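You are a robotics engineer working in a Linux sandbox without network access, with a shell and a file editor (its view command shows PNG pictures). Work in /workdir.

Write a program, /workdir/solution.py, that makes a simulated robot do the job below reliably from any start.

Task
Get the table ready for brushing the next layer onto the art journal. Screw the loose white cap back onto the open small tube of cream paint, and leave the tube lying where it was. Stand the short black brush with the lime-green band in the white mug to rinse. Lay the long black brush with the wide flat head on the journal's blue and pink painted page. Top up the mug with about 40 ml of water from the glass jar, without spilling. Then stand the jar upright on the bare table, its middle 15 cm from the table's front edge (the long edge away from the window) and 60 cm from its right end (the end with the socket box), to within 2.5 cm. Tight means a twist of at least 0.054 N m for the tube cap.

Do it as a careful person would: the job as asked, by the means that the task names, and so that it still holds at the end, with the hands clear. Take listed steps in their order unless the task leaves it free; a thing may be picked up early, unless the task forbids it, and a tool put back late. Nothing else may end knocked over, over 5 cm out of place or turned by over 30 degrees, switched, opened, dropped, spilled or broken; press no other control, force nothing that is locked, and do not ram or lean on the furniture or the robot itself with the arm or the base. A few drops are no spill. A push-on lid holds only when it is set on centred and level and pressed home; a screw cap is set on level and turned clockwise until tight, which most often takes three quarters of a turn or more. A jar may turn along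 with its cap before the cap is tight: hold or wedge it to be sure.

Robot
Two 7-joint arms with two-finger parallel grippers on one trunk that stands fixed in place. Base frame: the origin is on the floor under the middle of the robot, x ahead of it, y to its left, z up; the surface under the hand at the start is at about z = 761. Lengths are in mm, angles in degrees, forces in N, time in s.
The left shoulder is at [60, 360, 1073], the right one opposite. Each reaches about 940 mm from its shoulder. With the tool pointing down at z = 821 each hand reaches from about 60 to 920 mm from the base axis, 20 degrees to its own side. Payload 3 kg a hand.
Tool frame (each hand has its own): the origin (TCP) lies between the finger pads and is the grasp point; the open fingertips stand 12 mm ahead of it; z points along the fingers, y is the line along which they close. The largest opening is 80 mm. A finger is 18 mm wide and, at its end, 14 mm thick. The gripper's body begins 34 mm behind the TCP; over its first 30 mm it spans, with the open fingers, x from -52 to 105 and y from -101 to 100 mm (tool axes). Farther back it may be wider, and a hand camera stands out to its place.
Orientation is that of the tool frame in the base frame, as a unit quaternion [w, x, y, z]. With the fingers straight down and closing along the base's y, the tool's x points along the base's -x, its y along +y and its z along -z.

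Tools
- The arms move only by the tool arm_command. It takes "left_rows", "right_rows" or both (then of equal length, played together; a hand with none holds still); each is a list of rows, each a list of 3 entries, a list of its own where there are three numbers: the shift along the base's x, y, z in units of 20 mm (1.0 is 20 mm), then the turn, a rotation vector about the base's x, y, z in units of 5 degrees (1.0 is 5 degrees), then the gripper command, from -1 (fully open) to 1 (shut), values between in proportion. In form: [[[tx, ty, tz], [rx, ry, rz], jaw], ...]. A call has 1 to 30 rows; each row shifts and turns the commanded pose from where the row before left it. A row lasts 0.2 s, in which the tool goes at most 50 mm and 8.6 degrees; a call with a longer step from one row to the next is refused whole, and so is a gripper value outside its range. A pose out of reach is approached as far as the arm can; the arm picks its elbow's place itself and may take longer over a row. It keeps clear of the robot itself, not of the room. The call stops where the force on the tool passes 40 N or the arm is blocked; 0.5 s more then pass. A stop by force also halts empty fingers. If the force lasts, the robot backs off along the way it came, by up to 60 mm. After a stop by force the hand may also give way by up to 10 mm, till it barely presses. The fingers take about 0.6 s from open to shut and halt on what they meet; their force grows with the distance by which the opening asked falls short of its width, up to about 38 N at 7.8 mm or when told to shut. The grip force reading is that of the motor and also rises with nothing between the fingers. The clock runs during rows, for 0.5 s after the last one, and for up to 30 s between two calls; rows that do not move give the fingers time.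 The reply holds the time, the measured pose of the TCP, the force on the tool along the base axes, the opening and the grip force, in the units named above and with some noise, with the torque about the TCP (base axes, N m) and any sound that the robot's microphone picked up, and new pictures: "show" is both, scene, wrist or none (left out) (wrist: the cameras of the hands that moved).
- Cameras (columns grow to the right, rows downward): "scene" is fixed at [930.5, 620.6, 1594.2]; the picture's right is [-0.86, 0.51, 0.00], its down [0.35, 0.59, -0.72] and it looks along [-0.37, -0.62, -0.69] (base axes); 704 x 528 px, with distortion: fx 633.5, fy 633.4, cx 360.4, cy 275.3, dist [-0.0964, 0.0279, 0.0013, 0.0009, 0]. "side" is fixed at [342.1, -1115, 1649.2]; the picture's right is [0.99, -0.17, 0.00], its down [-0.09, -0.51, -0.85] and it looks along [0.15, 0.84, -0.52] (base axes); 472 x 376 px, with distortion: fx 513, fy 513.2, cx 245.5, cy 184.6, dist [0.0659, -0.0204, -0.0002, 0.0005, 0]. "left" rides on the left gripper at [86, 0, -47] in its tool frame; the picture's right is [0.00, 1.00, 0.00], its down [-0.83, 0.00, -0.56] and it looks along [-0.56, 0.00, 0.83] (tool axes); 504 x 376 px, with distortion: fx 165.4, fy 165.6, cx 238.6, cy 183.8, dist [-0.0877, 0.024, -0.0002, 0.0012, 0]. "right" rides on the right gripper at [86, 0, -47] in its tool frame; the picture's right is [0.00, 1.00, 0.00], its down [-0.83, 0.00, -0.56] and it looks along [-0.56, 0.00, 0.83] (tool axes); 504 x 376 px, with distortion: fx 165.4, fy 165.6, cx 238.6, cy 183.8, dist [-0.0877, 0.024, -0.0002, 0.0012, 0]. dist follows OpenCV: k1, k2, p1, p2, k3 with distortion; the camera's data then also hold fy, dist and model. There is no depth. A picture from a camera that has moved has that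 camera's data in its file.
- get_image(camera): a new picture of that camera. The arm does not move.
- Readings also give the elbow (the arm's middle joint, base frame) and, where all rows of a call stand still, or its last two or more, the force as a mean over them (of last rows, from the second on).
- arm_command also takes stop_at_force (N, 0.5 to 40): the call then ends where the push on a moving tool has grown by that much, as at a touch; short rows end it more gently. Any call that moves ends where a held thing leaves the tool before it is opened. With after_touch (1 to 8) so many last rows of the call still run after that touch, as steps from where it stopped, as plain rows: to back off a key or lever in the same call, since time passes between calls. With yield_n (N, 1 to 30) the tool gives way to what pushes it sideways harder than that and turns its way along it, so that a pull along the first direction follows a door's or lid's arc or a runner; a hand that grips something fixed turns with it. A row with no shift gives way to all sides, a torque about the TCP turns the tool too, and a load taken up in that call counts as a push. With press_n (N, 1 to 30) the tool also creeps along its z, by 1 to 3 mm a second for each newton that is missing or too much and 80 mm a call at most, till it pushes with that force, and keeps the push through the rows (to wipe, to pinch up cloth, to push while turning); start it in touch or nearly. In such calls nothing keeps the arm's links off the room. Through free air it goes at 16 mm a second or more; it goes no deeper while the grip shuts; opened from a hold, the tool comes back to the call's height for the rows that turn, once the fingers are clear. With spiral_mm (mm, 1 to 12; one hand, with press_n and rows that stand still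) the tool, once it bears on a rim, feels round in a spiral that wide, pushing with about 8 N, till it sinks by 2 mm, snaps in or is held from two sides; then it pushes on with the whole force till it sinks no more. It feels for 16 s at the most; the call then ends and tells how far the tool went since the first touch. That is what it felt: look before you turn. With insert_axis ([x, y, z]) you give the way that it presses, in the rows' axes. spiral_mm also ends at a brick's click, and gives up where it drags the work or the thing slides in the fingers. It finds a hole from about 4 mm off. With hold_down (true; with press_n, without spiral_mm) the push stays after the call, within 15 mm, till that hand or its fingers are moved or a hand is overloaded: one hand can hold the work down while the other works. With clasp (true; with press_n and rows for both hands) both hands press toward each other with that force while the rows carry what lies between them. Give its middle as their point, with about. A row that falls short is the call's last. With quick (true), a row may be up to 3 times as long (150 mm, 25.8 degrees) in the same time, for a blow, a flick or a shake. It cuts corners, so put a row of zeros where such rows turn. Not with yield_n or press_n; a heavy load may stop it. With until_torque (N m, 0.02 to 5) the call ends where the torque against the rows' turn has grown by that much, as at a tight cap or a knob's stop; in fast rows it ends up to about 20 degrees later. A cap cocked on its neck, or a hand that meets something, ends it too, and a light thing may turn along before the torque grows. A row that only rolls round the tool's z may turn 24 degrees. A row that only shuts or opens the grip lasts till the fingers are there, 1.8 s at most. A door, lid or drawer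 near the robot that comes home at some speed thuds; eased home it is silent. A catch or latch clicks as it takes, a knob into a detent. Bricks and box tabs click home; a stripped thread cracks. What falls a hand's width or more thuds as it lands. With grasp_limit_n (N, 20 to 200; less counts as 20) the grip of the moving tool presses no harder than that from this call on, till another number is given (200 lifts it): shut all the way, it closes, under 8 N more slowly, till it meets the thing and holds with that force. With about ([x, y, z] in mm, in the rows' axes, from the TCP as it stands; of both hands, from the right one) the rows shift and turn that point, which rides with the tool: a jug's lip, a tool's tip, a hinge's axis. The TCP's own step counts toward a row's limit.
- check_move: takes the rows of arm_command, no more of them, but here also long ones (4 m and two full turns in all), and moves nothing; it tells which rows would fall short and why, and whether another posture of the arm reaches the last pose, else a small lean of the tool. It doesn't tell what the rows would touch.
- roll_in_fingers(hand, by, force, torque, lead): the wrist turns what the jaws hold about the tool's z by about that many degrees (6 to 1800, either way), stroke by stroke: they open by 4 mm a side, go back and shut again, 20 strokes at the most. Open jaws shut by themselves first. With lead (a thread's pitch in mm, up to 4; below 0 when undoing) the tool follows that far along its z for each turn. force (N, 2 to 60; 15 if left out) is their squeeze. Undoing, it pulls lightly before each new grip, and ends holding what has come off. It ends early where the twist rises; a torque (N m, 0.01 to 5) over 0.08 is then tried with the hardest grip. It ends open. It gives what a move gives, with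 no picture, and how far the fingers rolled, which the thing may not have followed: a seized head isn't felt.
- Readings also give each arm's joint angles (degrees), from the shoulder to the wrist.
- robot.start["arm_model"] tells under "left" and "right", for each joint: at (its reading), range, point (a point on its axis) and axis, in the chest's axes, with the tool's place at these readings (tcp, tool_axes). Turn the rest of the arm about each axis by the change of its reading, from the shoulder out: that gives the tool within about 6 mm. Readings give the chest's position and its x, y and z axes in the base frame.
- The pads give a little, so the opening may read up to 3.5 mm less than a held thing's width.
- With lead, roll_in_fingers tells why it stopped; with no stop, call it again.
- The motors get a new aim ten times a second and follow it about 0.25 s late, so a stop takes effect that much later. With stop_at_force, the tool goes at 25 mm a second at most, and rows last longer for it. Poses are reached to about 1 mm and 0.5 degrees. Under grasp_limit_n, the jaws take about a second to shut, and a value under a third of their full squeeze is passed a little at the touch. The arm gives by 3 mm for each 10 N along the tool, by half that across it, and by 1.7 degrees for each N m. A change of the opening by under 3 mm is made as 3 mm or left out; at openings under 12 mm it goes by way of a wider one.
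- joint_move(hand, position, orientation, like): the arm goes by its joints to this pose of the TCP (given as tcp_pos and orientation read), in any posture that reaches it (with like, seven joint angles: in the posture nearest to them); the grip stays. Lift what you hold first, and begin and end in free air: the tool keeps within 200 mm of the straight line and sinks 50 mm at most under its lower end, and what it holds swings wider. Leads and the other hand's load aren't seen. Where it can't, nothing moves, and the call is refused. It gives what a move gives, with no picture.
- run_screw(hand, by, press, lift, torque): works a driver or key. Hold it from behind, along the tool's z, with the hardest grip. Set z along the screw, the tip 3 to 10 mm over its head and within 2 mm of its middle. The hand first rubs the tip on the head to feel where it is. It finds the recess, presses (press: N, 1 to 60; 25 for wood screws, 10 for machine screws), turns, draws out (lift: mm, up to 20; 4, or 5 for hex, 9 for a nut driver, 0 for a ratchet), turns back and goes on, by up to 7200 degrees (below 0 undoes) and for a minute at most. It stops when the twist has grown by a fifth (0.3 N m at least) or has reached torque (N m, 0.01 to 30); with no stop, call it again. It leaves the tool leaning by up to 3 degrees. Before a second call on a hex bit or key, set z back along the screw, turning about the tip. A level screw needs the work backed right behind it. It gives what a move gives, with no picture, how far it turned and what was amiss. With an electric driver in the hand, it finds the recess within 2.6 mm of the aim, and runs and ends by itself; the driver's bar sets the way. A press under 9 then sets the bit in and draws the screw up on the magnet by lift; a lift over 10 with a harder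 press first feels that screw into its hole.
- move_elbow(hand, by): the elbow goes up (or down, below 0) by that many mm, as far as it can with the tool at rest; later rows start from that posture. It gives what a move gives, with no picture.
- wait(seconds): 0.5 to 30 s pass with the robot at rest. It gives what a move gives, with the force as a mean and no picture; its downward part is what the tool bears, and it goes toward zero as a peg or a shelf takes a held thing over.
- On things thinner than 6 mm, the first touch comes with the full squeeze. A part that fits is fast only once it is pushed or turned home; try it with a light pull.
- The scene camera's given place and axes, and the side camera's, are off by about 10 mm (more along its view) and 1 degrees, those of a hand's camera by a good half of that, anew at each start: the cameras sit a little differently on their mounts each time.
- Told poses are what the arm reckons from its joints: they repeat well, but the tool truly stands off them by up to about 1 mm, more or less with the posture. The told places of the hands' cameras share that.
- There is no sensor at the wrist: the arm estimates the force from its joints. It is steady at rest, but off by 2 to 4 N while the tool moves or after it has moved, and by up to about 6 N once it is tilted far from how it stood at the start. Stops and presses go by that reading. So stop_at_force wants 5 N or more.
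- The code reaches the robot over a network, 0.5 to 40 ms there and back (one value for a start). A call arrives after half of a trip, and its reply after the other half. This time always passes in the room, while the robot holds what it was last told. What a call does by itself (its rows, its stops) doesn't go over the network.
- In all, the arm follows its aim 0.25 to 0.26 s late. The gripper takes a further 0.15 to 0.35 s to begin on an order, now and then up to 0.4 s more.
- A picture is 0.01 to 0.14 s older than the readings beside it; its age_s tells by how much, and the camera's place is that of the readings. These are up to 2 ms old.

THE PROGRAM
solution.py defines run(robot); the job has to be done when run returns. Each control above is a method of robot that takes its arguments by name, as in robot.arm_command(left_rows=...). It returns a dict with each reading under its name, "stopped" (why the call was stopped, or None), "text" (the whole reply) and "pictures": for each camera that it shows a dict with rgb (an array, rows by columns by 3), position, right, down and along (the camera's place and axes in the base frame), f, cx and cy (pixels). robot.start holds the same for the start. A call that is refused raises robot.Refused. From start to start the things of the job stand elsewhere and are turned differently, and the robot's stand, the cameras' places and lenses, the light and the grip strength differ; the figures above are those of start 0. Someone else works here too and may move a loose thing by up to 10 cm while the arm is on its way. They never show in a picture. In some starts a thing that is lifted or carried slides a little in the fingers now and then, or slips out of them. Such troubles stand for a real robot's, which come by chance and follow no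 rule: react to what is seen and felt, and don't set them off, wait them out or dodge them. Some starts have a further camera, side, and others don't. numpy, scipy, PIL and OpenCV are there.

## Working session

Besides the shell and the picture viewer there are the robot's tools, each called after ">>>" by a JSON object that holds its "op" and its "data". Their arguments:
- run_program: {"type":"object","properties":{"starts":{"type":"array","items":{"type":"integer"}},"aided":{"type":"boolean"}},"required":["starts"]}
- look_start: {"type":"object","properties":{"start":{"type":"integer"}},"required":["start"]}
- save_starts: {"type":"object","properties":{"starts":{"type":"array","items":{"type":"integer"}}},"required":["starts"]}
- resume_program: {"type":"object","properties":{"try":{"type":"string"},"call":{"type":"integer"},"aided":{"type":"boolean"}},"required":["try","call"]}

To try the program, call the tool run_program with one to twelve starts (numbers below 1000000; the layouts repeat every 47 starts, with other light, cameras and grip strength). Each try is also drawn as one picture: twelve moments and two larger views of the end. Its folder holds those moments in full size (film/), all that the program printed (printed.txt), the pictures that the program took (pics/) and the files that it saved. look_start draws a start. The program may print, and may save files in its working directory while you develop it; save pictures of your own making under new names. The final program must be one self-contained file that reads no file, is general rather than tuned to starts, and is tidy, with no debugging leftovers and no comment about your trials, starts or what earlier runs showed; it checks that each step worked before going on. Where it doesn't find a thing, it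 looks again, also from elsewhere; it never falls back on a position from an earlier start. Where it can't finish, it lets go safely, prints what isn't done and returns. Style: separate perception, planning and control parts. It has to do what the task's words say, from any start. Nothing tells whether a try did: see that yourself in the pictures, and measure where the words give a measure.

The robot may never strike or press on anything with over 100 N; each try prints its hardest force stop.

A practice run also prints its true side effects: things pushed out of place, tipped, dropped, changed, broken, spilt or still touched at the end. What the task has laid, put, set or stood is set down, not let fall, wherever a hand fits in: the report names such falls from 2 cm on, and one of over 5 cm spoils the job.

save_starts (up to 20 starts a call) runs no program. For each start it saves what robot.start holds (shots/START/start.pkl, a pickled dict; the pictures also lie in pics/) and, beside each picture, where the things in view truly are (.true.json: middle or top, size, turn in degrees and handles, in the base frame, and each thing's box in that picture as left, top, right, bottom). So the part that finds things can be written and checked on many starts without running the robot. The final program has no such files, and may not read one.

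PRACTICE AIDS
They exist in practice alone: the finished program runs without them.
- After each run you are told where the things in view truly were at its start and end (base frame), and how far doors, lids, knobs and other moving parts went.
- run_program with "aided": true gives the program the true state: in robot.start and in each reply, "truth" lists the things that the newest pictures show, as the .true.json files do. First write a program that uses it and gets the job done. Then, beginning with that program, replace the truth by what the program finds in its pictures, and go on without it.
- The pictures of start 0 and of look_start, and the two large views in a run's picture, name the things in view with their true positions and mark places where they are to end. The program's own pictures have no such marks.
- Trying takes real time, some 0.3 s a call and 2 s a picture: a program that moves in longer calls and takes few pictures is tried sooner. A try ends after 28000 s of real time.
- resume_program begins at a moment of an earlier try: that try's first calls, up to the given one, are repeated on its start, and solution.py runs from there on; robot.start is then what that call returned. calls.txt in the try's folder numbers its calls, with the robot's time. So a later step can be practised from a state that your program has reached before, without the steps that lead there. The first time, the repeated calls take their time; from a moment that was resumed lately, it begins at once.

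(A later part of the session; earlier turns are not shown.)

```bash
cd /workdir; cat src/p3_planning.py | sed -n 1,360p
```

```text
# ======================================================================================
# Planning
# ======================================================================================

SIDES = ("left", "right")
TRAVEL_HEIGHT = 330.0
FINGER_TIP, FINGER_HALF_WIDTH, FINGER_THICKNESS = 12.0, 9.0, 14.0
CAP_GRIP_HEIGHT, TUBE_GRIP_HEIGHT, TUBE_GRIP_AHEAD = 13.5, 14.5, 18.0
NECK_IN_HAND = np.array([TUBE_GRIP_AHEAD - TUBE_LENGTH / 2, 0.0, 1.2])
CAPPING_YAW = 100.0
CAPPING_AXES = tool_axes(CAPPING_YAW)
LEANING_TILT, LEANING = 20.0, {"back": 40.0, "least": 70.0}
POURING_TILTS = {"brim": 38.0, "flowing": 62.0, "peak": 84.0}
JAR_GRIP_HEIGHT, JAR_NECK_GRIP_HEIGHT, JAR_LIFTS = 84.0, 124.5, (34.0, 115.0)


def box_points(low, high, spacing):
    axes = [np.linspace(a, b, int(np.ceil((b - a) / spacing)) + 1) for a, b in zip(low, high)]
    points = np.stack(combinations(*axes), -1)
    return points[((points == low) | (points == high)).any(1)]


HAND_BODY = np.vstack([box_points([-24, -102, -100], [24, 102, -34], 24),
                       box_points([-52, -22, -85], [-26, 22, -34], 26),
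                       box_points([62, -24, -95], [106, 24, -34], 24)]
                      + [ring(52, z, 12) for z in (-110, -140, -170)])
ARM_BALL = np.vstack([ring(62, 0, 12), ring(44, -44, 8), [[0, 0, -62]]])
JAR_SHELL = np.vstack([ring(JAR_RADIUS, z, 16) for z in (0, 24, 48, 72, 96)]
                      + [ring(JAR_NECK, z, 16) for z in (112, JAR_HEIGHT)])


def finger_points(opening):
    inner = opening / 2
    one = np.vstack([box_points([-FINGER_HALF_WIDTH, inner, -8], [FINGER_HALF_WIDTH, inner + FINGER_THICKNESS, FINGER_TIP], 10),
                     box_points([-10, inner, -34], [10, inner + 26, -20], 20)])
    return np.vstack([one, one * [1, -1, 1]])


POURING_HAND = np.vstack([HAND_BODY, finger_points(2 * JAR_RADIUS)])


class Arm:
    """Kinematics of one arm, for many postures at once."""

    def __init__(self, model, chest, side):
        self.side = side
        self.rest = np.radians(model["at"])
        self.low, self.high = np.radians(model["range"]).T
        self.points = carried(chest, np.array(model["point"]))
        self.axes = unit(model["axis"]) @ chest[:3, :3].T
        self.tool = chest @ pose(model["tcp"], Rotation.from_matrix(np.transpose(model["tool_axes"])).as_matrix())
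        self.cross = np.array([np.cross(np.eye(3), axis) for axis in self.axes])
        self.shoulder = self.points[0]

    def forward(self, q):
        """The tool's pose and each joint's point and axis."""
        axes, origin = np.tile(np.eye(3), (len(q), 1, 1)), np.zeros((len(q), 3))
        joints, spins = [], []
        for angle, point, axis, cross in zip((q - self.rest).T[..., None, None], self.points, self.axes, self.cross):
            joints.append(axes @ point + origin)
            spins.append(axes @ axis)
            axes = axes @ (np.eye(3) + np.sin(angle) * cross + (1 - np.cos(angle)) * (cross @ cross))
            origin = joints[-1] - axes @ point
        return pose(origin, axes) @ self.tool, np.stack(joints, 1), np.stack(spins, 1)

    def approach(self, q, goal, rounds):
        """Least joint motion towards the goal, as the robot makes it; joint limits are not applied."""
        lever = 200.0
        for remaining in range(rounds, -1, -1):
            tool, joints, spins = self.forward(q)
            shift, spin = difference(tool, goal)
            error = np.hstack([shift, lever * np.radians(spin)])
            if not remaining:
                return q, np.linalg.norm(error, axis=1), joints
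            rates = np.concatenate([np.cross(spins, tool[:, None, :3, 3] - joints), lever * spins], 2)
            damping = np.eye(6) * (25 + 0.02 * (error ** 2).sum(1))[:, None, None]
            step = (rates @ np.linalg.solve(np.swapaxes(rates, 1, 2) @ rates + damping, error[..., None]))[..., 0]
            q = q + step * np.minimum(1, 0.4 / np.abs(step).max(1).clip(1e-9))[:, None]

    def postures(self, goals, swivels=0.0, twists=0.0):
        """One posture for each goal, found from an elbow swung sideways by the swivel and a twisted forearm."""
        q = np.tile([0.0, 40, 0, 95, 0, 50, 0], (len(goals), 1))
        q[:, 0] = yaw_of(goals[:, :3, 3] - self.shoulder) - 0.7 * swivels
        q[:, 2], q[:, 4] = swivels, twists - 0.8 * swivels
        q = np.radians(q)
        facing = np.swapaxes(self.forward(q)[0][:, :3, :3], 1, 2) @ goals[:, :3, :3]
        q[:, 6] = np.arctan2(facing[:, 1, 0] - facing[:, 0, 1], facing[:, 0, 0] + facing[:, 1, 1])
        q, error, _ = self.approach(q, goals, 22)
        middle = (self.low + self.high) / 2
        return middle + np.radians(wrap(np.degrees(q - middle))), error

    def strain(self, q, joints):
        """Cost of nearing a joint limit, full stretch or the trunk; infinite beyond them."""
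        room = np.degrees(np.minimum(q - self.low, self.high - q))
        room[:, 3] = np.minimum(room[:, 3], np.degrees(q[:, 3]) - 30)
        inward = (200 - joints[:, 3, 1] * np.sign(self.shoulder[1])).clip(0)
        cost = ((1 - room / 15).clip(0) ** 2).sum(1) * 4 + (inward / 100) ** 2
        return np.where(room.min(1) < 2, np.inf, cost)

    def reaches(self, goals):
        """Whether upper arm and forearm are long enough for these tool poses."""
        elbow, wrist = self.points[3], self.points[5]
        x, y, z = carried(np.linalg.inv(self.tool), wrist[None])[0]
        shoulder = np.einsum("...i,...ij->...j", self.shoulder - goals[..., :3, 3], goals[..., :3, :3])
        needed = np.hypot(np.hypot(shoulder[..., 0], shoulder[..., 1]) - np.hypot(x, y), shoulder[..., 2] - z)
        return needed < np.linalg.norm(elbow - self.shoulder) + np.linalg.norm(wrist - elbow) - 1.5


class Relief:
    """Heights of all that stands on the table, grown sideways and upwards by ever wider margins."""
    GRID = Grid(160, 1120, -720, 720, 2.0)
    MARGINS = ((4.0, 2.0), (8.0, 5.0), (16.0, 10.0))
    CLUTTER_DOUBT = 8.0

    def __init__(self, scene, without=()):
        self.table = scene.table
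        self.xy = self.GRID.points(0)[..., :2]
        self.height = np.zeros(self.GRID.shape, np.float32)
        for name, spot in scene.things.items():
            if name not in without:
                self.add_thing(name, spot)
        if scene.standing_brush is not None and "short brush" not in without:
            foot, top = scene.standing_brush - UP * self.table
            self.add_rod((foot + top) / 2 + UP * 6, top + UP * 6, 8)
        clutter = 0 * self.height if scene.clutter is None else scene.clutter[CLUTTER_GRID.cells(self.xy)]
        certain = np.maximum(self.height, clutter - self.CLUTTER_DOUBT)
        self.height = np.maximum(self.height, clutter)
        self.grown = [self.grow(certain, 0, 0)] + [self.grow(self.height, *margin) for margin in self.MARGINS]

    def add_thing(self, name, spot):
        if name == "page":
            self.lift(on_page(spot, self.xy, -3), PAGE_HEIGHT)
        elif name == "mug":
            self.add_rod(spot.point(MUG_HEIGHT), spot.point(MUG_HEIGHT), MUG_RADIUS)
            self.add_rod(spot.point(MUG_HEIGHT - 8), spot.point(MUG_HEIGHT - 14, MUG_HANDLE - 8), 9)
        elif name == "jar":
            self.add_rod(spot.point(JAR_HEIGHT), spot.point(JAR_HEIGHT), JAR_RADIUS)
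        elif name == "cap":
            self.add_rod(spot.point(CAP_HEIGHT), spot.point(CAP_HEIGHT), CAP_RADIUS)
        elif name == "tube":
            self.add_rod(spot.point(15, 20 - TUBE_LENGTH / 2), spot.point(38, TUBE_LENGTH / 2 - 15), 22)
        else:
            half, radius = BRUSH_LENGTH[name] / 2, BRUSH_RADIUS[name]
            self.add_rod(spot.point(2 * radius + 1, -half), spot.point(2 * radius + 1, half), radius + 1)

    def add_rod(self, a, b, radius):
        span, offset = (b - a)[:2], self.xy - a[:2]
        share = (offset @ span / max(span @ span, 1e-9)).clip(0, 1)
        self.lift(np.linalg.norm(offset - share[..., None] * span, axis=-1) <= radius, a[2] + share * (b[2] - a[2]))

    def lift(self, where, height):
        self.height = np.maximum(self.height, np.where(where, height, 0)).astype(np.float32)

    def grow(self, height, sideways, upwards):
        size = 2 * int(sideways / self.GRID.step) + 1
        grown = cv2.dilate(height, cv2.getStructuringElement(cv2.MORPH_ELLIPSE, (size, size)))
        return np.where(grown > 0, grown + upwards + self.table, -np.inf)

    def risk(self, points, costs, floor):
        """For each set of points, the cost of the narrowest margin that it enters."""
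        cells, z = self.GRID.cells(points), points[..., 2]
        risk = np.where((z < self.table + floor).any(-1), np.inf, 0.0)
        for grown, cost in zip(self.grown, costs):
            risk = np.maximum(risk, np.where((z < grown[cells]).any(-1), cost, 0.0))
        return risk

    def hand_risk(self, poses, opening):
        return (self.risk(carried(poses, HAND_BODY), (np.inf, 8, 3, 0.8), 9)
                + self.risk(carried(poses, finger_points(opening)), (np.inf, 1.5, 0.5, 0), 0))

    def load_risk(self, poses, load):
        return self.risk(carried(poses, load), (np.inf, 1, 0.3, 0), -3)

    def arm_risk(self, joints):
        elbow, wrist, flange = joints[:, 3], joints[:, 4], joints[:, 6]
        balls = np.stack([flange, wrist] + [wrist + (elbow - wrist) * share for share in (0.2, 0.4, 0.7, 1.0)], 1)
        return self.risk((balls[:, :, None] + ARM_BALL).reshape(len(joints), -1, 3), (np.inf, np.inf, np.inf, 2), 20)

    def is_free(self, points):
        return np.isinf(self.grown[-1][self.GRID.cells(points)]).all(-1)


@dataclass
class Options:
    """Many routes of one shape for one arm: named tool poses in order, and what each route costs."""
    arm: Arm
    poses: dict
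    cost: np.ndarray
    opening: float
    tightest: str
    load: np.ndarray = None
    loaded: tuple = ()
    notes: dict = field(default_factory=dict)
    twists: tuple = (0.0,)

    def subset(self, chosen):
        return replace(self, poses=entries(self.poses, chosen), cost=self.cost[chosen], notes=entries(self.notes, chosen),
                       load=None if self.load is None else self.load[chosen])

    def risk(self, relief, poses, names):
        risk = relief.hand_risk(poses, self.opening)
        return risk + relief.load_risk(poses, self.load) if set(names) <= set(self.loaded) else risk

    def screened(self, relief):
        """The routes whose named poses are near enough and clear, cheapest first."""
        options = self.subset(np.all([self.arm.reaches(p) for p in self.poses.values()], 0) & np.isfinite(self.cost))
        risk = np.zeros(len(options.cost))
        for name in sorted(self.poses, key=lambda name: name != self.tightest):
            risk = np.maximum(risk, options.risk(relief, options.poses[name], [name]))
            options, risk = options.subset(np.isfinite(risk)), risk[np.isfinite(risk)]
        return options.subset(np.argsort(options.cost + risk, kind="stable"))

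    def traced(self, relief, q, names):
        """Follows the named poses from the postures q; gives the postures at each and the worst cost on the way."""
        postures, worst = {names[0]: q}, np.zeros(len(q))
        for a, b in zip(names, names[1:]):
            shift, spin = difference(self.poses[a], self.poses[b])
            steps = int(max(np.linalg.norm(shift, axis=1).max() / 30, np.linalg.norm(spin, axis=1).max() / 10)) + 1
            for share in np.arange(1, steps + 1) / steps:
                goals = between(self.poses[a], self.poses[b], share)
                q, error, joints = self.arm.approach(q, goals, 4)
                cost = self.arm.strain(q, joints) + relief.arm_risk(joints) + self.risk(relief, goals, [a, b])
                worst = np.maximum(worst, np.where(error > 2, np.inf, cost))
            postures[b] = q
        return postures, worst


@dataclass
class Route:
    """One chosen route, with the arm's posture at each named pose."""
    side: str
    poses: dict
    postures: dict
    cost: float
    opening: float
    notes: dict


def entries(table, index):
    return {name: column[index] for name, column in table.items()}


def feasible_routes(options, relief, posture=None, batches=4, size=60):
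    """Traces the most promising options. With a posture the routes begin in it, else in the best of several."""
    options, routes = options.screened(relief), []
    names = list(options.poses)
    pivot = 0 if posture is not None else names.index(options.tightest)
    if posture is None and len(options.cost):
        options = options.subset(np.arange(min(len(options.cost), 1500)))
        options = options.subset(options.arm.postures(options.poses[options.tightest], np.zeros(len(options.cost)))[1] < 12)
    for first in range(0, min(len(options.cost), batches * size), size):
        if routes and min(route.cost for route in routes) < options.cost[first] + 1:
            break
        index = np.arange(first, min(first + size, len(options.cost)))
        if posture is None:
            index, swivels, twists = combinations(index, [-70.0, -35.0, 0.0, 35.0, 70.0], options.twists)
            q, error = options.arm.postures(options.poses[options.tightest][index], swivels, twists)
            usable = (error < 0.5) & np.isfinite(options.arm.strain(q, options.arm.forward(q)[1]))
            index, q = index[usable], q[usable]
        else:
            q = np.tile(posture, (len(index), 1))
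        if not len(index):
            continue
        batch = options.subset(index)
        earlier, cost_before = batch.traced(relief, q, names[pivot::-1])
        later, cost_after = batch.traced(relief, q, names[pivot:])
        cost = batch.cost + np.maximum(cost_before, cost_after)
        routes += [Route(options.arm.side, entries(batch.poses, i), entries(earlier | later, i), cost[i], options.opening,
                         entries(batch.notes, i))
                   for i in np.flatnonzero(np.isfinite(cost))]
    return sorted(routes, key=lambda route: route.cost)


def eased_steps(path, shift, spin):
    """Poses along straight lines through the path, at most this far apart, with a gentle start and end."""
    poses = []
    for a, b in zip(path, path[1:]):
        length = max(np.linalg.norm(part) / most for part, most in zip(difference(a, b), (shift, spin)))
        pace = np.ones(int(length) + 1 + 2 * (length > 2))
        pace[[0, -1]] = 0.5
        poses += [between(a, b, share) for share in np.cumsum(pace) / pace.sum()]
    return poses


def parking_pose(arm, table):
    outward = np.sign(arm.shoulder[1])
    return pose(arm.shoulder * [1, 1, 0] + [290, 170 * outward, table + TRAVEL_HEIGHT + 20], tool_axes(20 * outward))


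def overhead(arm, poses, height):
    """Easy poses at the given height, from which the hand can come down to these poses."""
    offset = poses[..., :3, 3] - arm.shoulder
    distance = np.linalg.norm(offset[..., :2], axis=-1, keepdims=True)
    position = arm.shoulder + offset * distance.clip(330, 700) / distance
    position[..., 2] = height
    fingers = poses[..., :3, 2]
    lean = np.degrees(np.arccos((-fingers[..., 2]).clip(-1, 1)))
    return pose(position, turn(unit(np.cross(UP, fingers)), 0.4 * lean) @ poses[..., :3, :3])


def descent(arm, table, final, approach):
    """The poses by which a hand comes from travel height to a final pose."""
    above = shifted(approach, UP * 90)
    return {"entry": overhead(arm, above, table + TRAVEL_HEIGHT), "above": above, "near": approach, "final": final}


def cheapest(route_lists):
    return min(itertools.chain(*route_lists), key=lambda route: route.cost, default=None)


def with_sequel(routes, kind_of, sequel):
    """The route that is cheapest together with the one that the sequel, a planner, finds to follow it."""
    best, tried = None, set()
    for route in sorted(routes, key=lambda route: route.cost):
        if kind_of(route) in tried:
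            continue
        if len(tried) > (12 if best else 40) or best and route.cost + 1 > best.cost:
            break
        tried.add(kind_of(route))
        following = sequel(route)
        if following and (best is None or route.cost + following.cost < best.cost):
            best = replace(route, cost=route.cost + following.cost)
    return best


def posture_kind(route, stage):
    return route.side, *np.degrees(route.postures[stage]) // 20


def waiting_pose(scene):
    """Where the right hand waits with the cap, low over the bare table."""
    return pose([scene.jar_goal.x + 10, min(scene.jar_goal.y - 80, -230), scene.table + 55], tool_axes(40))


def neck_viewpoints(neck):
    """Tool poses from which the camera sees the upright neck past the held cap."""
    axes = tool_axes(CAPPING_YAW + np.array([-60.0, 55, 0]))
    return pose(neck - axes @ [30.0, 0, 34], axes)


def plan_cap_grip(arm, scene):
    yaw, = combinations(np.arange(-120.0, 181, 15))
    grips = pose(scene.things["cap"].point(scene.table + CAP_GRIP_HEIGHT), tool_axes(yaw))
    poses = descent(arm, scene.table, grips, shifted(grips, UP * 45))
    neck = np.array([scene.jar_goal.x + 60, 60, scene.table + 200])
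    later = {"waiting": waiting_pose(scene)} | {f"view {i}": stop for i, stop in enumerate(neck_viewpoints(neck))}
    poses |= {"lifted": poses["near"]} | {name: np.tile(stop, (len(yaw), 1, 1)) for name, stop in later.items()}
    return cheapest([feasible_routes(Options(arm, poses, np.abs(yaw - 20) / 180, 56, "final"), Relief(scene, ["cap"]))])


def tube_grip(scene, tube):
    return pose(tube.point(scene.table + TUBE_GRIP_HEIGHT, TUBE_GRIP_AHEAD), tool_axes(tube.yaw, TUBE_SLOPE))


def tube_transfer(level, other, round_about):
    """Two poses between a hold of the level tube and another hold of it, and the cost of that way round."""
    yaw = yaw_of(level[:, :3, 1]) - 90
    way = wrap(yaw_of(other[:, :3, 1]) - 90 - yaw)
    way = way - 360 * np.sign(way) * round_about
    pitch = np.degrees(np.arccos((-other[:, 2, 2]).clip(-1, 1)))
```

```bash
cd /workdir; cat src/p3_planning.py | sed -n 361,700p
```

```text
    turned, tipped = (pose((level + share * (other - level))[:, :3, 3] * [1, 1, 0] + UP * height[:, None], tool_axes(yaw + share * way, lean))
                      for share, lean, height in ((0.45, TUBE_SLOPE, level[:, 2, 3] + 15), (0.8, pitch / 2, other[:, 2, 3])))
    return turned, tipped, np.where(np.abs(way) < 300, np.abs(way) / 180, np.inf)


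def tube_options(arm, poses, cost, held):
    """Routes with the tube; held is the tool's pose as seen from the plain grip of tube_grip."""
    held = np.broadcast_to(held, (len(cost), 4, 4))
    crimp = carried(np.linalg.inv(held), np.array([[TUBE_GRIP_AHEAD + TUBE_LENGTH / 2, y, 0] for y in (-26, 0, 26)]))
    return Options(arm, poses, cost, 66, "final", crimp, ("lifted", "turned", "tipped", "shown"), {"held": held})


def plan_tube_grip(arm, scene):
    """Takes the tube and holds it neck up over the bare table, the fingers towards the other arm."""
    x, y, height, yaw, round_about = combinations([60.0, 20, 100], [0.0, 60, 120], [150.0, 175, 200], [-90.0, -75, -105], [0, 1])
    shown = pose(np.stack([scene.jar_goal.x + x, y, scene.table + height], -1), tool_axes(yaw, 90))
    grips = np.tile(tube_grip(scene, scene.things["tube"]), (len(x), 1, 1))
    near = shifted(grips, UP * 55)
    turned, tipped, cost = tube_transfer(near, shown, round_about)
    poses = descent(arm, scene.table, grips, near) | {"lifted": near, "turned": turned, "tipped": tipped, "shown": shown}
    cost = cost + np.abs(x - 60) / 80 + np.abs(y - 40) / 150 + (height - 150) / 60 + np.abs(yaw + 90) / 30
    return cheapest([feasible_routes(tube_options(arm, poses, cost, np.eye(4)), Relief(scene, ["tube"]))])


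def plan_tube_return(arm, scene, start, posture, held, home):
    starts, finals = np.tile(start @ np.linalg.inv(held), (2, 1, 1)), np.tile(tube_grip(scene, home), (2, 1, 1))
    near = shifted(finals, UP * 55)
    turned, tipped, cost = tube_transfer(near, starts, np.arange(2))
    poses = {"start": starts, "tipped": tipped, "turned": turned, "near": near, "final": finals}
    options = tube_options(arm, {name: plain @ held for name, plain in poses.items()}, cost, held)
    return cheapest([feasible_routes(options, Relief(scene, ["tube"]), posture)])


def plan_tube_shift(arms, scene, home):
    """Takes a strayed tube in any way that lets the hand lay it back at its home."""
    lean, roll = combinations([0.0, 18, -18, 33, -33], [0.0, 180])
    held = pose(-UP * np.abs(lean)[:, None] / 10, turn([0, 1, 0], lean) @ turn(UP, roll))
    grips, relief, routes = tube_grip(scene, scene.things["tube"]) @ held, Relief(scene, ["tube"]), []
    for arm in arms.values():
        poses = descent(arm, scene.table, grips, shifted(grips, UP * 55)) | {"lifted": shifted(grips, UP * 55)}
        routes += feasible_routes(tube_options(arm, poses, np.abs(lean) / 20, held), relief)
    return with_sequel(routes, lambda route: posture_kind(route, "lifted"),
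                       lambda route: plan_tube_return(arms[route.side], scene, route.poses["lifted"], route.postures["lifted"],
                                                      route.notes["held"], home))


def brush_grip(scene, name, shape):
    """Pinches of a lying brush, one for each row of shape: distance from the tip, pitch, roll, cant and skew.

    Also gives where the brush's tip and end then are in the tool frame, and the way to a close journal edge.
    """
    brush, length, radius = scene.things[name], BRUSH_LENGTH[name], BRUSH_RADIUS[name]
    reach, pitch, roll, cant, skew = shape.T
    page = scene.things["page"]
    floor = scene.table + PAGE_HEIGHT * on_page(page, brush.point(0.0))
    opening = brush_opening(np.abs(skew).max())
    axes = turn(brush.along, cant) @ tool_axes(brush.yaw, pitch, roll)
    lowest = (finger_points(opening) @ np.swapaxes(axes, 1, 2))[..., 2].min(1)
    upward = turn(brush.along, cant) @ UP
    position = brush.point(floor + radius, length / 2 - reach) + upward * ((0.8 - radius - lowest) / upward[:, 2])[:, None]
    held = carried(np.linalg.inv(pose(position, axes)), brush.point(floor + radius, [length / 2, -length / 2]))
    outward = heading(brush.yaw + 90) * np.sign((page.point(0.0) - position) @ heading(brush.yaw + 90))[:, None]
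    along, gaps = combinations([-FINGER_HALF_WIDTH, FINGER_HALF_WIDTH], np.arange(0, 30, 0.25))
    blocked = on_page(page, position[:, None] + along[:, None] * brush.along + gaps[:, None] * outward[:, None])
    slack = np.where(blocked & (floor == scene.table), gaps, np.inf).min(1) - FINGER_THICKNESS - radius
    squeeze = (opening / 2 - radius - 0.45 * slack).clip(0, opening / 2 - radius + 0.5)
    return pose(position - outward * squeeze[:, None], turn(UP, skew) @ axes), held, outward * (squeeze > 2)[:, None]


def brush_opening(skew):
    return 22.0 + 0.4 * abs(skew)


def brush_grip_options(arm, scene, name, from_tip, cost_of, skew):
    shape = np.stack(combinations(from_tip, [0.0, -12, 12, -22, 22, -30, 30, -37, 37, -44, 44], [0.0, 180],
                                  np.array([0.0, -1.3, 1.3]) * BRUSH_RADIUS[name], [skew]), -1)
    grips, held, _ = brush_grip(scene, name, shape)
    riding_up = (np.abs(shape[:, 1]) > 15) * ((np.abs(shape[:, 1]) + abs(skew) - 60).clip(0) / 15) ** 2
    cost = cost_of(shape[:, 0]) + (shape[:, 1] / 25) ** 2 + np.abs(shape[:, 3]) / 4 + (skew / 20) ** 2 + riding_up
    return Options(arm, descent(arm, scene.table, grips, shifted(grips, UP * 40)), cost, brush_opening(skew), "final",
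                   notes={"held": held, "shape": shape})


def rod_points(ends):
    return ends[..., :1, :] + np.linspace(0, 1, 24)[:, None] * (ends[..., 1:, :] - ends[..., :1, :])


def plan_laying(arm, scene, name, held, middles, yaws, cost):
    """Lays a held brush level with its middle at one of the given points."""
    along = unit(held[0] - held[1])
    across = unit(np.array([0.0, 1, 0]) - along * along[1])
    normal = np.cross(along, across)
    sign = -np.sign(normal[2])
    axes = turn(UP, yaws) @ np.stack([along, across * sign, normal * sign])
    finals = pose(middles + UP * BRUSH_RADIUS[name] - axes @ held.mean(0), axes)
    lowest = carried(finals, finger_points(10))[..., 2].min(1)
    finals = shifted(finals, UP * (middles[:, 2] + 0.8 - lowest).clip(0)[:, None])
    options = Options(arm, descent(arm, scene.table, finals, shifted(finals, UP * 40)), cost, 24, "final",
                      np.tile(rod_points(held), (len(cost), 1, 1)), ("entry", "above", "near", "final"),
                      {"middle": middles, "yaw": yaws})
    return cheapest([feasible_routes(options, Relief(scene, [name]))])


def plan_laying_aside(arm, scene, name, held):
    """Lays a brush on the bare table near the robot, where it is easy to take again."""
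    yaw, x, y = combinations([0.0, 30, -30, 60, -60, 90, -90], [40.0, 0], [0.0, 60, -60, -120])
    middles = scene.jar_goal.point(scene.table) + np.stack([x, y, 0 * x], -1)
    footprints = middles[:, None] + np.linspace(-125, 125, 14)[:, None] * heading(yaw)[:, None]
    cost = np.where(Relief(scene, [name]).is_free(footprints), np.abs(yaw) / 90 + np.abs(y) / 100, np.inf)
    return plan_laying(arm, scene, name, held, middles, yaw, cost)


def plan_laying_on_page(arm, scene, held):
    page = scene.things["page"]
    slant, flip, aside = combinations([27.0, -27, 15, -15, 0], [0.0, 180], [0.0, -15, 15])
    middles = page.point(scene.table + PAGE_HEIGHT) + aside[:, None] * heading(page.yaw + 90)
    cost = (27 - np.abs(slant)) / 20 + np.abs(aside) / 10
    return plan_laying(arm, scene, "long brush", held, middles, page.yaw + slant + flip, cost)


def plan_head_touch(arm, scene, start, posture):
    """Lowers the shut fingers onto the ferrule of the laid long brush, which settles its head flat."""
    brush = scene.things["long brush"]
    yaw, pitch = combinations(brush.yaw + np.arange(0.0, 360, 90), [0.0, -10, 10])
    ferrule = brush.point(scene.table + PAGE_HEIGHT + 4, BRUSH_LENGTH["long brush"] / 2 - 25)
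    finals = pose(ferrule + UP * FINGER_TIP, tool_axes(yaw, pitch))
    poses = {"start": np.tile(start, (len(yaw), 1, 1)), "above": shifted(finals, UP * 90), "near": shifted(finals, UP * 26), "final": finals}
    cost = np.linalg.norm(difference(start, finals)[1], axis=1) / 90 + np.abs(pitch) / 5
    return cheapest([feasible_routes(Options(arm, poses, cost, 0, "final"), Relief(scene, ["long brush"]), posture)])


def leaning_brush(scene, azimuth, lean):
    """The tip and the end of the short brush in the mug, with its tip near the wall that it leans away from."""
    foot = scene.things["mug"].point(scene.table + MUG_FLOOR + 3) - heading(azimuth) * (MUG_BORE - 13)
    axis = heading(azimuth) * np.sin(np.radians(lean))[..., None] + UP * np.cos(np.radians(lean))[..., None]
    return np.stack([foot, foot + axis * BRUSH_LENGTH["short brush"]], -2)


def standing_options(arm, scene, held, azimuth_costs):
    """Ways to stand the held short brush in the mug; azimuth_costs rates the sides that it may lean to."""
    index, lean, spin = combinations(np.arange(len(azimuth_costs)), [31.0, 24, 17, 11], np.arange(0.0, 360, 15))
    azimuth = index * 360.0 / len(azimuth_costs)
    ends = leaning_brush(scene, azimuth, lean)
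    down, along = unit(ends[:, 0] - ends[:, 1]), unit(held[0] - held[1])
    across = unit(np.array([0.0, 1, 0]) - along * along[1])
    level = np.einsum("nij,nj->ni", turn(down, spin), heading(azimuth + 90))
    axes = np.stack([down, level, np.cross(down, level)], -1) @ np.stack([along, across, np.cross(along, across)])
    finals = pose(ends[:, 0] - axes @ held[0], axes)
    centred = scene.things["mug"].point(scene.table + MUG_HEIGHT + 20) - ends[:, 0]
    near, clear = shifted(finals, centred), shifted(finals, -32 * axes[..., 2])
    poses = {"entry": overhead(arm, near, scene.table + TRAVEL_HEIGHT + 30), "near": near, "final": finals,
             "clear": clear, "away": shifted(clear, UP * 90)}
    cost = azimuth_costs[index] + (31 - lean) / 10 + np.where(axes[:, 2, 2] > -0.1, np.inf, 1.5 * (1 + axes[:, 2, 2]))
    return Options(arm, poses, cost, 30, "final", np.tile(rod_points(held), (len(cost), 1, 1)), ("entry", "near"),
                   {"ends": ends, "azimuth": azimuth, "lean": lean})


def plan_standing(arm, scene, held, azimuth_costs, relief=None):
    relief = relief or Relief(scene, ["short brush"])
    return cheapest([feasible_routes(standing_options(arm, scene, held, azimuth_costs), relief)])


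def plan_brush_grip(arms, scene, name, from_tip, cost_of, sequel, skews=(0.0,)):
    """The cheapest pinch of a brush, given a planner for what is then done with it."""
    relief = Relief(scene, [name])
    routes = [route for arm in arms.values() for skew in skews
              for route in feasible_routes(brush_grip_options(arm, scene, name, from_tip, cost_of, skew), relief, size=250)]
    return with_sequel(routes, lambda route: (route.side, *route.notes["shape"]),
                       lambda route: sequel(arms[route.side], route.notes["held"]))


def plan_short_brush_grip(arms, scene, azimuth_costs):
    """Takes the short brush near the end of its handle, so that it can be stood in the mug."""
    relief = Relief(scene, ["short brush"])
    return plan_brush_grip(arms, scene, "short brush", [152.0, 140, 162], lambda reach: abs(reach - 152) / 15,
                           lambda arm, held: plan_standing(arm, scene, held, azimuth_costs, relief))


def plan_any_brush_grip(arms, scene, name):
    """Takes an awkwardly placed brush wherever the fingers fit, to lay it aside."""
    return plan_brush_grip(arms, scene, name, [90.0, 70, 50, 30, 110, 130, 150], lambda reach: ((reach - 90) / 40) ** 2,
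                           lambda arm, held: plan_laying_aside(arm, scene, name, held), (0, 20, -20, 35, -35, 48, -48, 60, -60))


def plan_long_brush_grip(arms, scene):
    return plan_brush_grip(arms, scene, "long brush", [110.0, 85, 135, 60, 160, 185], lambda reach: ((reach - 110) / 35) ** 2,
                           lambda arm, held: plan_laying_on_page(arm, scene, held), (0, 20, -20, 35, -35))


def jar_grips(yaw, pitch):
    """Tool poses on the jar's body with the camera on top, in the frame of the jar's base."""
    short = 4.0 + (90 - pitch) / 7
    return pose(UP * JAR_GRIP_HEIGHT - np.asarray(short)[..., None] * heading(yaw), tool_axes(yaw, pitch, 180))


def tipped_jar(scene, direction, tilt, in_jar, aside, back=14.0, least=20.0):
    """Tool poses that hold the jar's lip over the mug, as low as hand and jar can go.

    The jar's x axis points the way that it tips; in_jar is the tool's pose in the jar's frame.
    """
    lean = turn([0, 1, 0], tilt)
    offset = np.stack(np.broadcast_arrays(-back, aside, 0.0), -1)
    tipped = pose(offset - lean @ JAR_LIP, lean)
    height = least
    for points in (carried(tipped, JAR_SHELL), carried(tipped @ in_jar, POURING_HAND)):
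        over_mug = np.linalg.norm(points[..., :2], axis=-1) < MUG_RADIUS + 6
        height = np.maximum(height, 7 - np.where(over_mug, points[..., 2], np.inf).min(-1))
    return pose(scene.things["mug"].point(scene.table + MUG_HEIGHT + height), turn(UP, direction)) @ tipped @ in_jar


def pouring_options(arm, scene):
    """Ways to take the jar from the side and tip it over the mug by rolling the hand."""
    jar, mug = (scene.things[name].point(scene.table) for name in ("jar", "mug"))
    pitch, way, slant, oblique, aside = combinations(
        [76.0, 83, 90], [-1.0, 1], [0.0, -15, 15, -30, 30, -45, 45, -60, 60, -75, 75], [0.0, 15, 30], [0.0, 12])
    direction = yaw_of(mug - arm.shoulder) + slant + way * (90 - oblique)
    in_jar, sideways = jar_grips(-way * (90 - oblique), pitch), way * aside
    tipped = {"leaning": tipped_jar(scene, direction, 0 * pitch + LEANING_TILT, in_jar, sideways, **LEANING)}
    for name, tilt in POURING_TILTS.items():
        tipped[name] = tipped_jar(scene, direction, 0 * pitch + tilt, in_jar, sideways)
    fall = carried(tipped["flowing"] @ np.linalg.inv(in_jar), JAR_LIP[None])[:, 0, 2] - scene.table - MUG_HEIGHT
    cost = np.abs(slant) / 90 + oblique / 60 + aside / 20 + (fall - 20) / 15
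    index, swerve, lift = combinations(np.arange(len(cost)), [0.0, -20, 20, -40, 40, -60, 60, -85, 85], JAR_LIFTS)
    grips = shifted(jar_grips(yaw_of(jar - arm.shoulder) + swerve, pitch[index]), jar)
    forward, lifts = heading(yaw_of(grips[:, :3, 2])), lift[:, None] * UP
    near = shifted(grips, UP * 15 - 52 * forward)
    beside = pose(mug - 120 * heading(direction), turn(UP, direction)) @ in_jar
    poses = {"entry": overhead(arm, near, scene.table + TRAVEL_HEIGHT), "above": shifted(near, UP * 95 - 10 * forward),
             "near": near, "final": grips, "lifted": shifted(grips, lifts), "beside": shifted(beside[index], lifts)}
    return Options(arm, poses | entries(tipped, index), cost[index] + np.abs(swerve) / 60 + lift / 100, 80, "peak",
                   carried(np.linalg.inv(in_jar), JAR_SHELL)[index], ("lifted", "beside", *tipped),
                   entries({"direction": direction, "aside": sideways, "held": in_jar, "lip": fall, "p": np.stack([pitch, way, slant, oblique], -1)}, index) | {"lift": lift},
                   (0.0, 180.0))


def with_jar_setting(arms, scene, routes, last):
    return with_sequel(routes, lambda route: posture_kind(route, last),
                       lambda route: plan_jar_setting(arms[route.side], scene, route.poses[last], route.postures[last],
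                                                      route.notes["held"], scene.jar_goal))


def pouring_routes(arms, scene, relief, **search):
    return [route for arm in arms.values() for route in feasible_routes(pouring_options(arm, scene), relief, **search)]


def plan_pouring(arms, scene):
    return with_jar_setting(arms, scene, pouring_routes(arms, scene, Relief(scene, ["jar"]), batches=8, size=120), "beside")


def fetching_routes(arms, scene, relief):
    """Ways to take a hemmed-in jar from above by its neck, to carry it to where it can be taken from the side."""
    jar, routes = scene.things["jar"].point(scene.table), []
    for arm in arms.values():
        swerve, pitch, lift = combinations(np.arange(-90.0, 91, 30), [20.0, 35, 50], JAR_LIFTS)
        axes = tool_axes(yaw_of(jar - arm.shoulder) + swerve, pitch)
        in_jar, grips = pose(UP * JAR_NECK_GRIP_HEIGHT, axes), pose(jar + UP * JAR_NECK_GRIP_HEIGHT, axes)
        poses = descent(arm, scene.table, grips, shifted(grips, UP * 45)) | {"lifted": shifted(grips, UP * lift[:, None])}
        routes += feasible_routes(Options(arm, poses, np.abs(swerve) / 90 + lift / 100, 80, "final", notes={"held": in_jar}), relief)
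    return routes


def plan_jar_fetching(arms, scene):
    return with_jar_setting(arms, scene, fetching_routes(arms, scene, Relief(scene, ["jar"])), "lifted")


def leaning_costs(scene, routes, count):
    """For each side to which the brush may lean in the mug, the cost of the best jar route that it leaves open."""
    rods = rod_points(leaning_brush(scene, *combinations(np.arange(count) * 360.0 / count, [30.0, 38.0])))[:, 14::3]
    costs = np.full(count, 30.0)
    for route in sorted(routes, key=lambda route: route.cost):
        if route.cost > min(costs.max(), costs.min() + 4):
            break
        hand_and_jar = np.vstack([POURING_HAND, carried(np.linalg.inv(route.notes["held"]), JAR_SHELL)])
        swept = carried(np.array(list(route.poses.values())), hand_and_jar).reshape(-1, 3)
        gap = cKDTree(swept[swept[:, 2] < scene.table + 220]).query(rods)[0].reshape(count, -1).min(1)
        costs = np.minimum(costs, route.cost + ((55 - gap).clip(0) / 10) ** 2)
    return costs - costs.min()


def rate_leaning_sides(arms, scene, count=12):
    relief = Relief(scene, ["jar", "short brush"])
    routes = pouring_routes(arms, scene, relief, size=300)
    if routes:
        return leaning_costs(scene, routes, count)
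    fetched = replace(scene, things=scene.things | {"jar": scene.jar_goal})
    return (leaning_costs(scene, fetching_routes(arms, scene, relief), count)
            + leaning_costs(scene, pouring_routes(arms, fetched, relief, size=300), count))


def plan_jar_setting(arm, scene, start, posture, in_jar, goal):
    """Carries the jar from where the hand is to the goal, upright and as low as it can."""
    yaw, bow, lift = combinations(np.arange(-180.0, 180, 15), [0.0, -120, 120], JAR_LIFTS)
    jar = start @ np.linalg.inv(in_jar)
    level = pose(jar[:3, 3] * [1, 1, 0] + UP * (scene.table + lift)[:, None], turn(UP, yaw_of(jar[:3, 0]))) @ in_jar
    finals = pose(goal.point(scene.table), turn(UP, yaw)) @ in_jar
    above = shifted(finals, UP * lift[:, None])
    midway = shifted(between(level, above, 0.5), bow[:, None] * unit(np.cross(UP, goal.point(0.0) - jar[:3, 3])))
    clear = shifted(finals, UP * 15 - 52 * finals[:, :3, 2])
    poses = {"start": np.tile(start, (len(yaw), 1, 1)), "level": level, "midway": midway, "above": above, "final": finals,
             "clear": clear, "away": shifted(clear, UP * 95)}
    cost = np.linalg.norm(difference(level, finals)[1], axis=1) / 180 + np.abs(bow) / 200 + lift / 100
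    load = np.tile(carried(np.linalg.inv(in_jar), JAR_SHELL), (len(yaw), 1, 1))
    options = Options(arm, poses, cost, 80, "final", load, ("level", "midway", "above", "final"))
    return cheapest([feasible_routes(options, Relief(scene, ["jar"]), posture, size=72)])


def jar_volume(tilt, surface):
    """What the tilted jar holds below a level surface, given by its height over the middle of the base."""
    z = np.linspace(JAR_BORE[0][0], JAR_HEIGHT, 250)
    radius, tilt = np.interp(z, *np.transpose(JAR_BORE)), np.radians(max(tilt, 0.01))
    cut = ((z * np.cos(tilt) - surface) / np.sin(tilt) / radius).clip(-1, 1)
    return float((radius ** 2 * (np.arccos(cut) - cut * np.sqrt(1 - cut ** 2))).mean() * (z[-1] - z[0]) / 1000)


def brimful(tilt):
    """What the jar holds at this tilt with the water just at the lip."""
    return jar_volume(tilt, JAR_HEIGHT * np.cos(np.radians(tilt)) - JAR_BORE[-1][1] * np.sin(np.radians(tilt)))


def brim_tilt(volume):
    return brentq(lambda tilt: brimful(tilt) - np.clip(volume, 15, brimful(15)), 10, 100)


def pouring_tilts(volume, amount):
    """The tilt to start from, then one for each row of a brisk pour."""
    return list(brim_tilt(volume) + np.array([-10, -4.5, 2.5] + [8.5] * 6 + [1.5, -5.5, -10]))
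```

```bash
cd /workdir; cat dev/cam.py dev/hooks.py dev/stub.py dev/truthscene.py tmp/lg.py tmp/ed.py
```

```text
import numpy as np, cv2
from scipy.spatial.transform import Rotation as Rot
from scipy.optimize import least_squares
class View:
    def __init__(s,pic,fix=None):
        s.rgb=pic['rgb']; s.pic=pic
        s.K=np.array([[pic['f'],0,pic['cx']],[0,pic.get('fy',pic['f']),pic['cy']],[0,0,1.]]); s.dist=np.array(pic.get('dist',np.zeros(5)),float)
        s.R0=Rot.from_matrix(np.array([pic['right'],pic['down'],pic['along']]).T).as_matrix(); s.p0=np.array(pic['position'],float)
        s.setfix(np.zeros(6) if fix is None else fix)
    def setfix(s,x):
        s.R=s.R0@Rot.from_rotvec(np.radians(x[3:6])).as_matrix(); s.p=s.p0+s.R0@x[:3]
    def project(s,P):
        c=(np.asarray(P,float)-s.p)@s.R; z=np.maximum(c[...,2],1e-6); x,y=c[...,0]/z,c[...,1]/z
        r2=x*x+y*y; k1,k2,p1,p2,k3=s.dist; bad=(c[...,2]<1)|(r2>6); r2=np.minimum(r2,6); f=1+r2*(k1+r2*(k2+r2*k3))
        u=s.K[0,0]*(x*f+2*p1*x*y+p2*(r2+2*x*x))+s.K[0,2]; v=s.K[1,1]*(y*f+p1*(r2+2*y*y)+2*p2*x*y)+s.K[1,2]
        return np.where(bad[...,None],-1e4,np.stack([u,v],-1))
    def rays(s,uv):
        uv=np.asarray(uv,float); n=cv2.undistortPointsIter(uv.reshape(-1,1,2),s.K,s.dist,None,None,(3,40,1e-9)).reshape(uv.shape)
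        return np.concatenate([n,np.ones(uv.shape[:-1]+(1,))],-1)@s.R.T
    def plane(s,uv,z):
        d=s.rays(uv); return s.p+d*((z-s.p[2])/d[...,2])[...,None]
    def sample(s,P,img=None):
        uv=s.project(P).astype(np.float32); img=s.rgb if img is None else img
        sh=uv.shape[:-1]; u=uv.reshape(-1,sh[-1],2)
        out=cv2.remap(img,u[...,0],u[...,1],cv2.INTER_CUBIC)
        return out.reshape(sh+img.shape[2:]),uv
    def ortho(s,x0,x1,y0,y1,z,res):
        X,Y=np.meshgrid(np.arange(x1,x0,-res),np.arange(y1,y0,-res),indexing='ij'); P=np.stack([X,Y,X*0+z],-1)
        im,uv=s.sample(P); h,w=s.rgb.shape[:2]
        ok=(uv[...,0]>2)&(uv[...,0]<w-3)&(uv[...,1]>2)&(uv[...,1]<h-3)
        if s.K[0,0]<300: ok&=(uv[...,1]<230)|((uv[...,1]<300)&((uv[...,0]<60)|(uv[...,0]>410)))
        return im,ok,P
def matches(a,b,z,win):
    res=max(.6,min(a.p[2],b.p[2])-z)/200 if False else max(a.p[2]-z,b.p[2]-z)/200
    c=(a.p+b.p)/2; S=260*res
    box=(c[0]-S,c[0]+S,c[1]-S,c[1]+S,z,res)
    G=[]
    for v in (a,b):
        im,ok,P=v.ortho(*box); g=im.astype(np.float32); g=np.log(g+20); g=cv2.GaussianBlur(g,(0,0),.8)-cv2.GaussianBlur(g,(0,0),5)
        ok&=np.linalg.norm(P[...,:2]-v.p[:2],axis=-1)<1.5*(v.p[2]-z)
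        G.append((g,ok))
    r=9; w=int(win/res)+2
    m=cv2.erode((G[0][1]&G[1][1]).astype(np.uint8),np.ones((2*r+5,2*r+5)))
    m[:r+w+1]=0;m[-r-w-1:]=0;m[:,:r+w+1]=0;m[:,-r-w-1:]=0
    pts=cv2.goodFeaturesToTrack(G[0][0][...,1].copy(),150,.003,10,mask=m,blockSize=7)
    A=[];B=[]
    for x,y in ([] if pts is None else pts[:,0].astype(int)):
        c=cv2.matchTemplate(G[1][0][y-r-w:y+r+w+1,x-r-w:x+r+w+1],G[0][0][y-r:y+r+1,x-r:x+r+1],cv2.TM_CCOEFF_NORMED)
        i,j=np.unravel_index(c.argmax(),c.shape)
        if c[i,j]<.75 or min(i,j)==0 or max(i,j)==2*w: continue
        di=(c[i-1,j]-c[i+1,j])/(2*(c[i-1,j]-2*c[i,j]+c[i+1,j])); dj=(c[i,j-1]-c[i,j+1])/(2*(c[i,j-1]-2*c[i,j]+c[i,j+1]))
        A.append(P[y,x]); B.append(P[y,x]-res*np.array([i+di-w,j+dj-w,0]))
    if len(A)<5: return None
    return a.project(np.array(A)),b.project(np.array(B)),res
def calibrate(views,z=761.,verbose=False):
    x=np.zeros(7); x[6]=z
    for win in (25,6,4):
        for v in views: v.setfix(x)
        M=[(a,b,m) for i,a in enumerate(views) for b in views[i+1:] for m in [matches(a,b,x[6],win)] if m]
        def f(x):
            for v in views: v.setfix(x)
            return np.concatenate([((a.plane(m[0],x[6])-b.plane(m[1],x[6]))[:,:2]/m[2]).ravel() for a,b,m in M]+[x[:3]/6,x[3:6]/.6,[(x[6]-z)/3]])
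        x=least_squares(f,x,loss='cauchy',f_scale=1 if win>10 else .4).x
        if verbose: print(x.round(2),sum(len(m[0]) for _,_,m in M),np.median(abs(f(x))).round(2))
    for v in views: v.setfix(x)
    return x


# ---- development hooks
import pickle,sys,time,traceback
TRUTH={}; LOOKS=[]; JOB=[]; NCALL=[0]; LOG=[]
WATCH=('small cream paint tube','lime-banded brush','wide flat brush','rinsing mug','water jar','art journal','cap')
class Spy:
    def __init__(s,robot):
        s.r=robot; s.start=robot.start; s.Refused=robot.Refused; s.note(robot.start)
    def note(s,r):
        for t in r.get('truth') or []:
            n=t['name']
            if n=='tube cap': n='cap' if 33<max(t['size'])<40 and min(t['size'])>17 and sorted(t['size'])[1]>33 else 'othercap'
            o=TRUTH.get(n)
            if o and n in WATCH and JOB and np.linalg.norm(np.subtract(o['centre'],t['centre']))>12:
                d=[np.round(h.pose[:3,3]-o['centre']) for h in JOB[0].hands.values()]
                if all(np.linalg.norm(x)>30 or h.jaw<1 for x,h in zip(d,JOB[0].hands.values())) and all(h.jaw<1 for h in JOB[0].hands.values()): print('  MOVED',n,o['centre'],o['yaw'],'->',t['centre'],t['yaw'],'call',NCALL[0],'hands',*d)
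            TRUTH[n]=t
    def __getattr__(s,n):
        f=getattr(s.r,n)
        def g(**k):
            NCALL[0]+=1; r=f(**k); s.note(r)
            LOG.append((NCALL[0],n,k,{a:b for a,b in r.items() if a not in('pictures',)}))
            for l in r['text'].split('\n'):
                if any(w in l for w in('sound','hear','thud','click','crack')): print('  SOUND',NCALL[0],l[:150])
            if r.get('stopped') and 'stop_at_force' not in k: print('  STOP',NCALL[0],n,r['stopped'])
            if n=='get_image':
                fr=sys._getframe(); names=[]
                while fr: names.append(fr.f_code.co_name); fr=fr.f_back
                names=[x for x in names if x not in('g','picture','look','<listcomp>','<lambda>')]
                h=JOB[0].hands.get(k['camera'])
                LOOKS.append(dict(call=NCALL[0],side=k['camera'],pic=r['pictures'][k['camera']],truth=r.get('truth'),where=names[:names.index('run')][::-1] if 'run' in names else names,
                    poses={a:b.pose for a,b in JOB[0].hands.items()},pose=h.pose if h else None,width=h.width if h else None,t=JOB[0].hands['left'].readings['t'],things=dict((a,(b.x,b.y,b.yaw)) for a,b in JOB[0].scene.things.items())))
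            return r
        return g
_init=Job.__init__
def _i(self,robot): _init(self,robot); JOB.append(self)
Job.__init__=_i
_run=run
def run(robot):
    t0=time.process_time()
    try: _run(Spy(robot))
    except Exception: traceback.print_exc(limit=-3,file=sys.stdout)
    finally:
        pickle.dump(LOOKS,open('looks.pkl','wb')); pickle.dump(LOG,open('log.pkl','wb')); print('cpu',round(time.process_time()-t0))
class Sight:
    def __init__(s,scene): s.scene=scene; s.n=0
    def view(s,side,pic,pose_,width): return pic
    def take_in(s,views):
        sc=truth_scene(list(TRUTH.values())); me=s.scene
        if me.jar_goal is None: me.clutter,me.jar_goal=sc.clutter,sc.jar_goal
        me.things=sc.things
        if me.capped: me.things.pop('cap',None)
        me.standing_brush=s.standing_brush(views)
        if me.standing_brush is not None: me.things.pop('short brush')
        return []
    def follow(s,name,views):
        for n,sp in spots_from_truth(list(TRUTH.values())).items():
            if n in s.scene.things: s.scene.things[n]=sp
        return True
    def held_cap(s,view):
        r=carried(np.linalg.inv(JOB[0].hands['right'].pose),np.array([TRUTH['cap']['centre']]))[0]; return r+[0,0,9]
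    def neck(s,views,guess):
        t=TRUTH['small cream paint tube']; return np.array(t['centre'])+UP*66
    def standing_brush(s,views):
        t=TRUTH['lime-banded brush']
        if t['centre'][2]<820: return None
        a=heading(t['yaw'])*np.cos(np.radians(t['tilt']))-UP*np.sin(np.radians(t['tilt']))
        return np.array(t['centre'])+np.array([[92.],[-82]])*a
    def held_jar(s,view,held): return held
    def water_volume(s,view,held):
        s.n+=1; return 199. if s.n==1 else 159.
def spots_from_truth(T):
    S={}
    for t in T:
        n=t['name']; c=t.get('centre')
        if n=='small cream paint tube': S['tube']=Spot(c[0],c[1],t['yaw']+90)
        elif n=='tube cap' and 33<t['size'][0]<40 and t['size'][2]<25: S['cap']=Spot(c[0],c[1])
        elif n in('lime-banded brush','wide flat brush'):
            p=np.array(c)+heading(t['yaw'])*(5.5 if 'lime' in n else 8); S['short brush' if 'lime' in n else 'long brush']=Spot(p[0],p[1],t['yaw'])
        elif n=='rinsing mug':
            p=np.array(c)-heading(t['yaw']+90)*16.5; S['mug']=Spot(p[0],p[1],t['yaw']+90)
        elif n=='water jar': S['jar']=Spot(c[0],c[1])
        elif n=='art journal': S['page']=Spot(c[0],c[1],t['yaw']+90)
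    return S
def truth_clutter(dx,dy):
    r=Relief(Scene()); o=np.array([dx,dy,0.])
    r.add_rod(np.array([640,-375,55.])+o,np.array([845,-367,55.])+o,27)
    for a,b in (([610,278,15],[780,300,36]),([610,340,15],[780,340,36]),([745,258,36],[880,255,15])): r.add_rod(np.array(a)+o,np.array(b)+o,26)
    r.add_rod(np.array([645,210,22.])+o,np.array([695,210,22.])+o,22)
    return r.height[::2,::2].copy()
def truth_scene(T):
    S=spots_from_truth(T); dx,dy=round((S['page'].x-667)/50)*50,round((S['page'].y-122)/50)*50
    S.setdefault('cap',Spot(400+dx,40+dy)); S.setdefault('tube',Spot(430+dx,180+dy))
    return Scene(761.,S,truth_clutter(dx,dy),jar_goal=Spot(365+dx,-150+dy))
import pickle,sys,glob,numpy as np
sys.path.insert(0,'/workdir/tmp')
from mont import mont
def rundir(n):
    n=str(n).split('_'); return glob.glob(f'/workdir/runs/{int(n[0]):03d}_'+(f'start{n[1]}' if len(n)>1 else '*'))[0]
def looks(n): return pickle.load(open(rundir(n)+'/looks.pkl','rb'))
def calls(n): return pickle.load(open(rundir(n)+'/log.pkl','rb'))
def log(n,a=0,b=9999,side='left',thing=None):
    for c,name,k,r in calls(n):
        if a<=c<=b and name not in('get_image','wait'):
            t=[(x['centre'],x['yaw'],x['tilt']) for x in r.get('truth') or [] if thing and thing in x['name'] and 'tilt' in x and 'bristles' not in x['name']]
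            print(c,name[:5],r.get('t'),r.get(side+'_tcp_pos'),'w',r.get(side+'_grip_width'),r.get(side+'_grip_force'),'F',r.get(side+'_ft_force'),(r.get('stopped') or '')[:30],*t)
def track(n,thing):
    o=None
    for c,name,k,r in calls(n):
        for x in r.get('truth') or []:
            if x['name']==thing:
                s=(x['centre'],x['yaw'],x['tilt'])
                if s!=o: print(c,name[:5],r.get('t'),*s)
                o=s
def index(n):
    print(' '.join(f"{i}:{l['call']}{l['side'][0]}-{l['where'][-1][:9]}" for i,l in enumerate(looks(n))))
def sheet(n,sel,cols=3,scale=1,crop=None,out='/workdir/tmp/m1.png'):
    L=looks(n); L=[L[i] for i in sel] if not callable(sel) else [l for l in L if sel(l)]
    mont([np.ascontiguousarray(l['pic']['rgb'][:,:,::-1]) for l in L],cols,out,scale,crop,[f"{l['call']} {l['side'][0]} {l['where'][-1]}" for l in L])
from scipy.spatial.transform import Rotation as Rot
def inhand(n,side,thing,a=0,b=9999):
    for c,name,k,r in calls(n):
        if a<=c<=b and name not in('get_image',):
            for x in r.get('truth') or []:
                if x['name']==thing:
                    R=Rot.from_quat(np.roll(r[side+'_orientation'],-1)).as_matrix(); p=np.array(r[side+'_tcp_pos'])
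                    print(c,name[:5],r['t'],p,'in hand',(R.T@(np.array(x['centre'])-p)).round(1),'tilt',x['tilt'],'yaw',x['yaw'],'w',r[side+'_grip_width'],'F',r[side+'_ft_force'],'T',r[side+'_wrist_torque'])
import sys
def sub(f,a,b,count=1):
    s=open(f).read()
    assert s.count(a)>=1,('missing',a[:70])
    assert count!=1 or s.count(a)==1,('ambiguous',a[:70])
    open(f,'w').write(s.replace(a,b))
def block(f,start,end,new):
    s=open(f).read(); assert s.count(start)==1,('start',start,s.count(start)); i=s.index(start); j=s.index(end,i+1) if end else len(s)
    open(f,'w').write(s[:i]+new+s[j:])
G,V,P,C=['/workdir/src/'+n for n in('p1_geometry.py','p2_perception.py','p3_planning.py','p4_control.py')]
```

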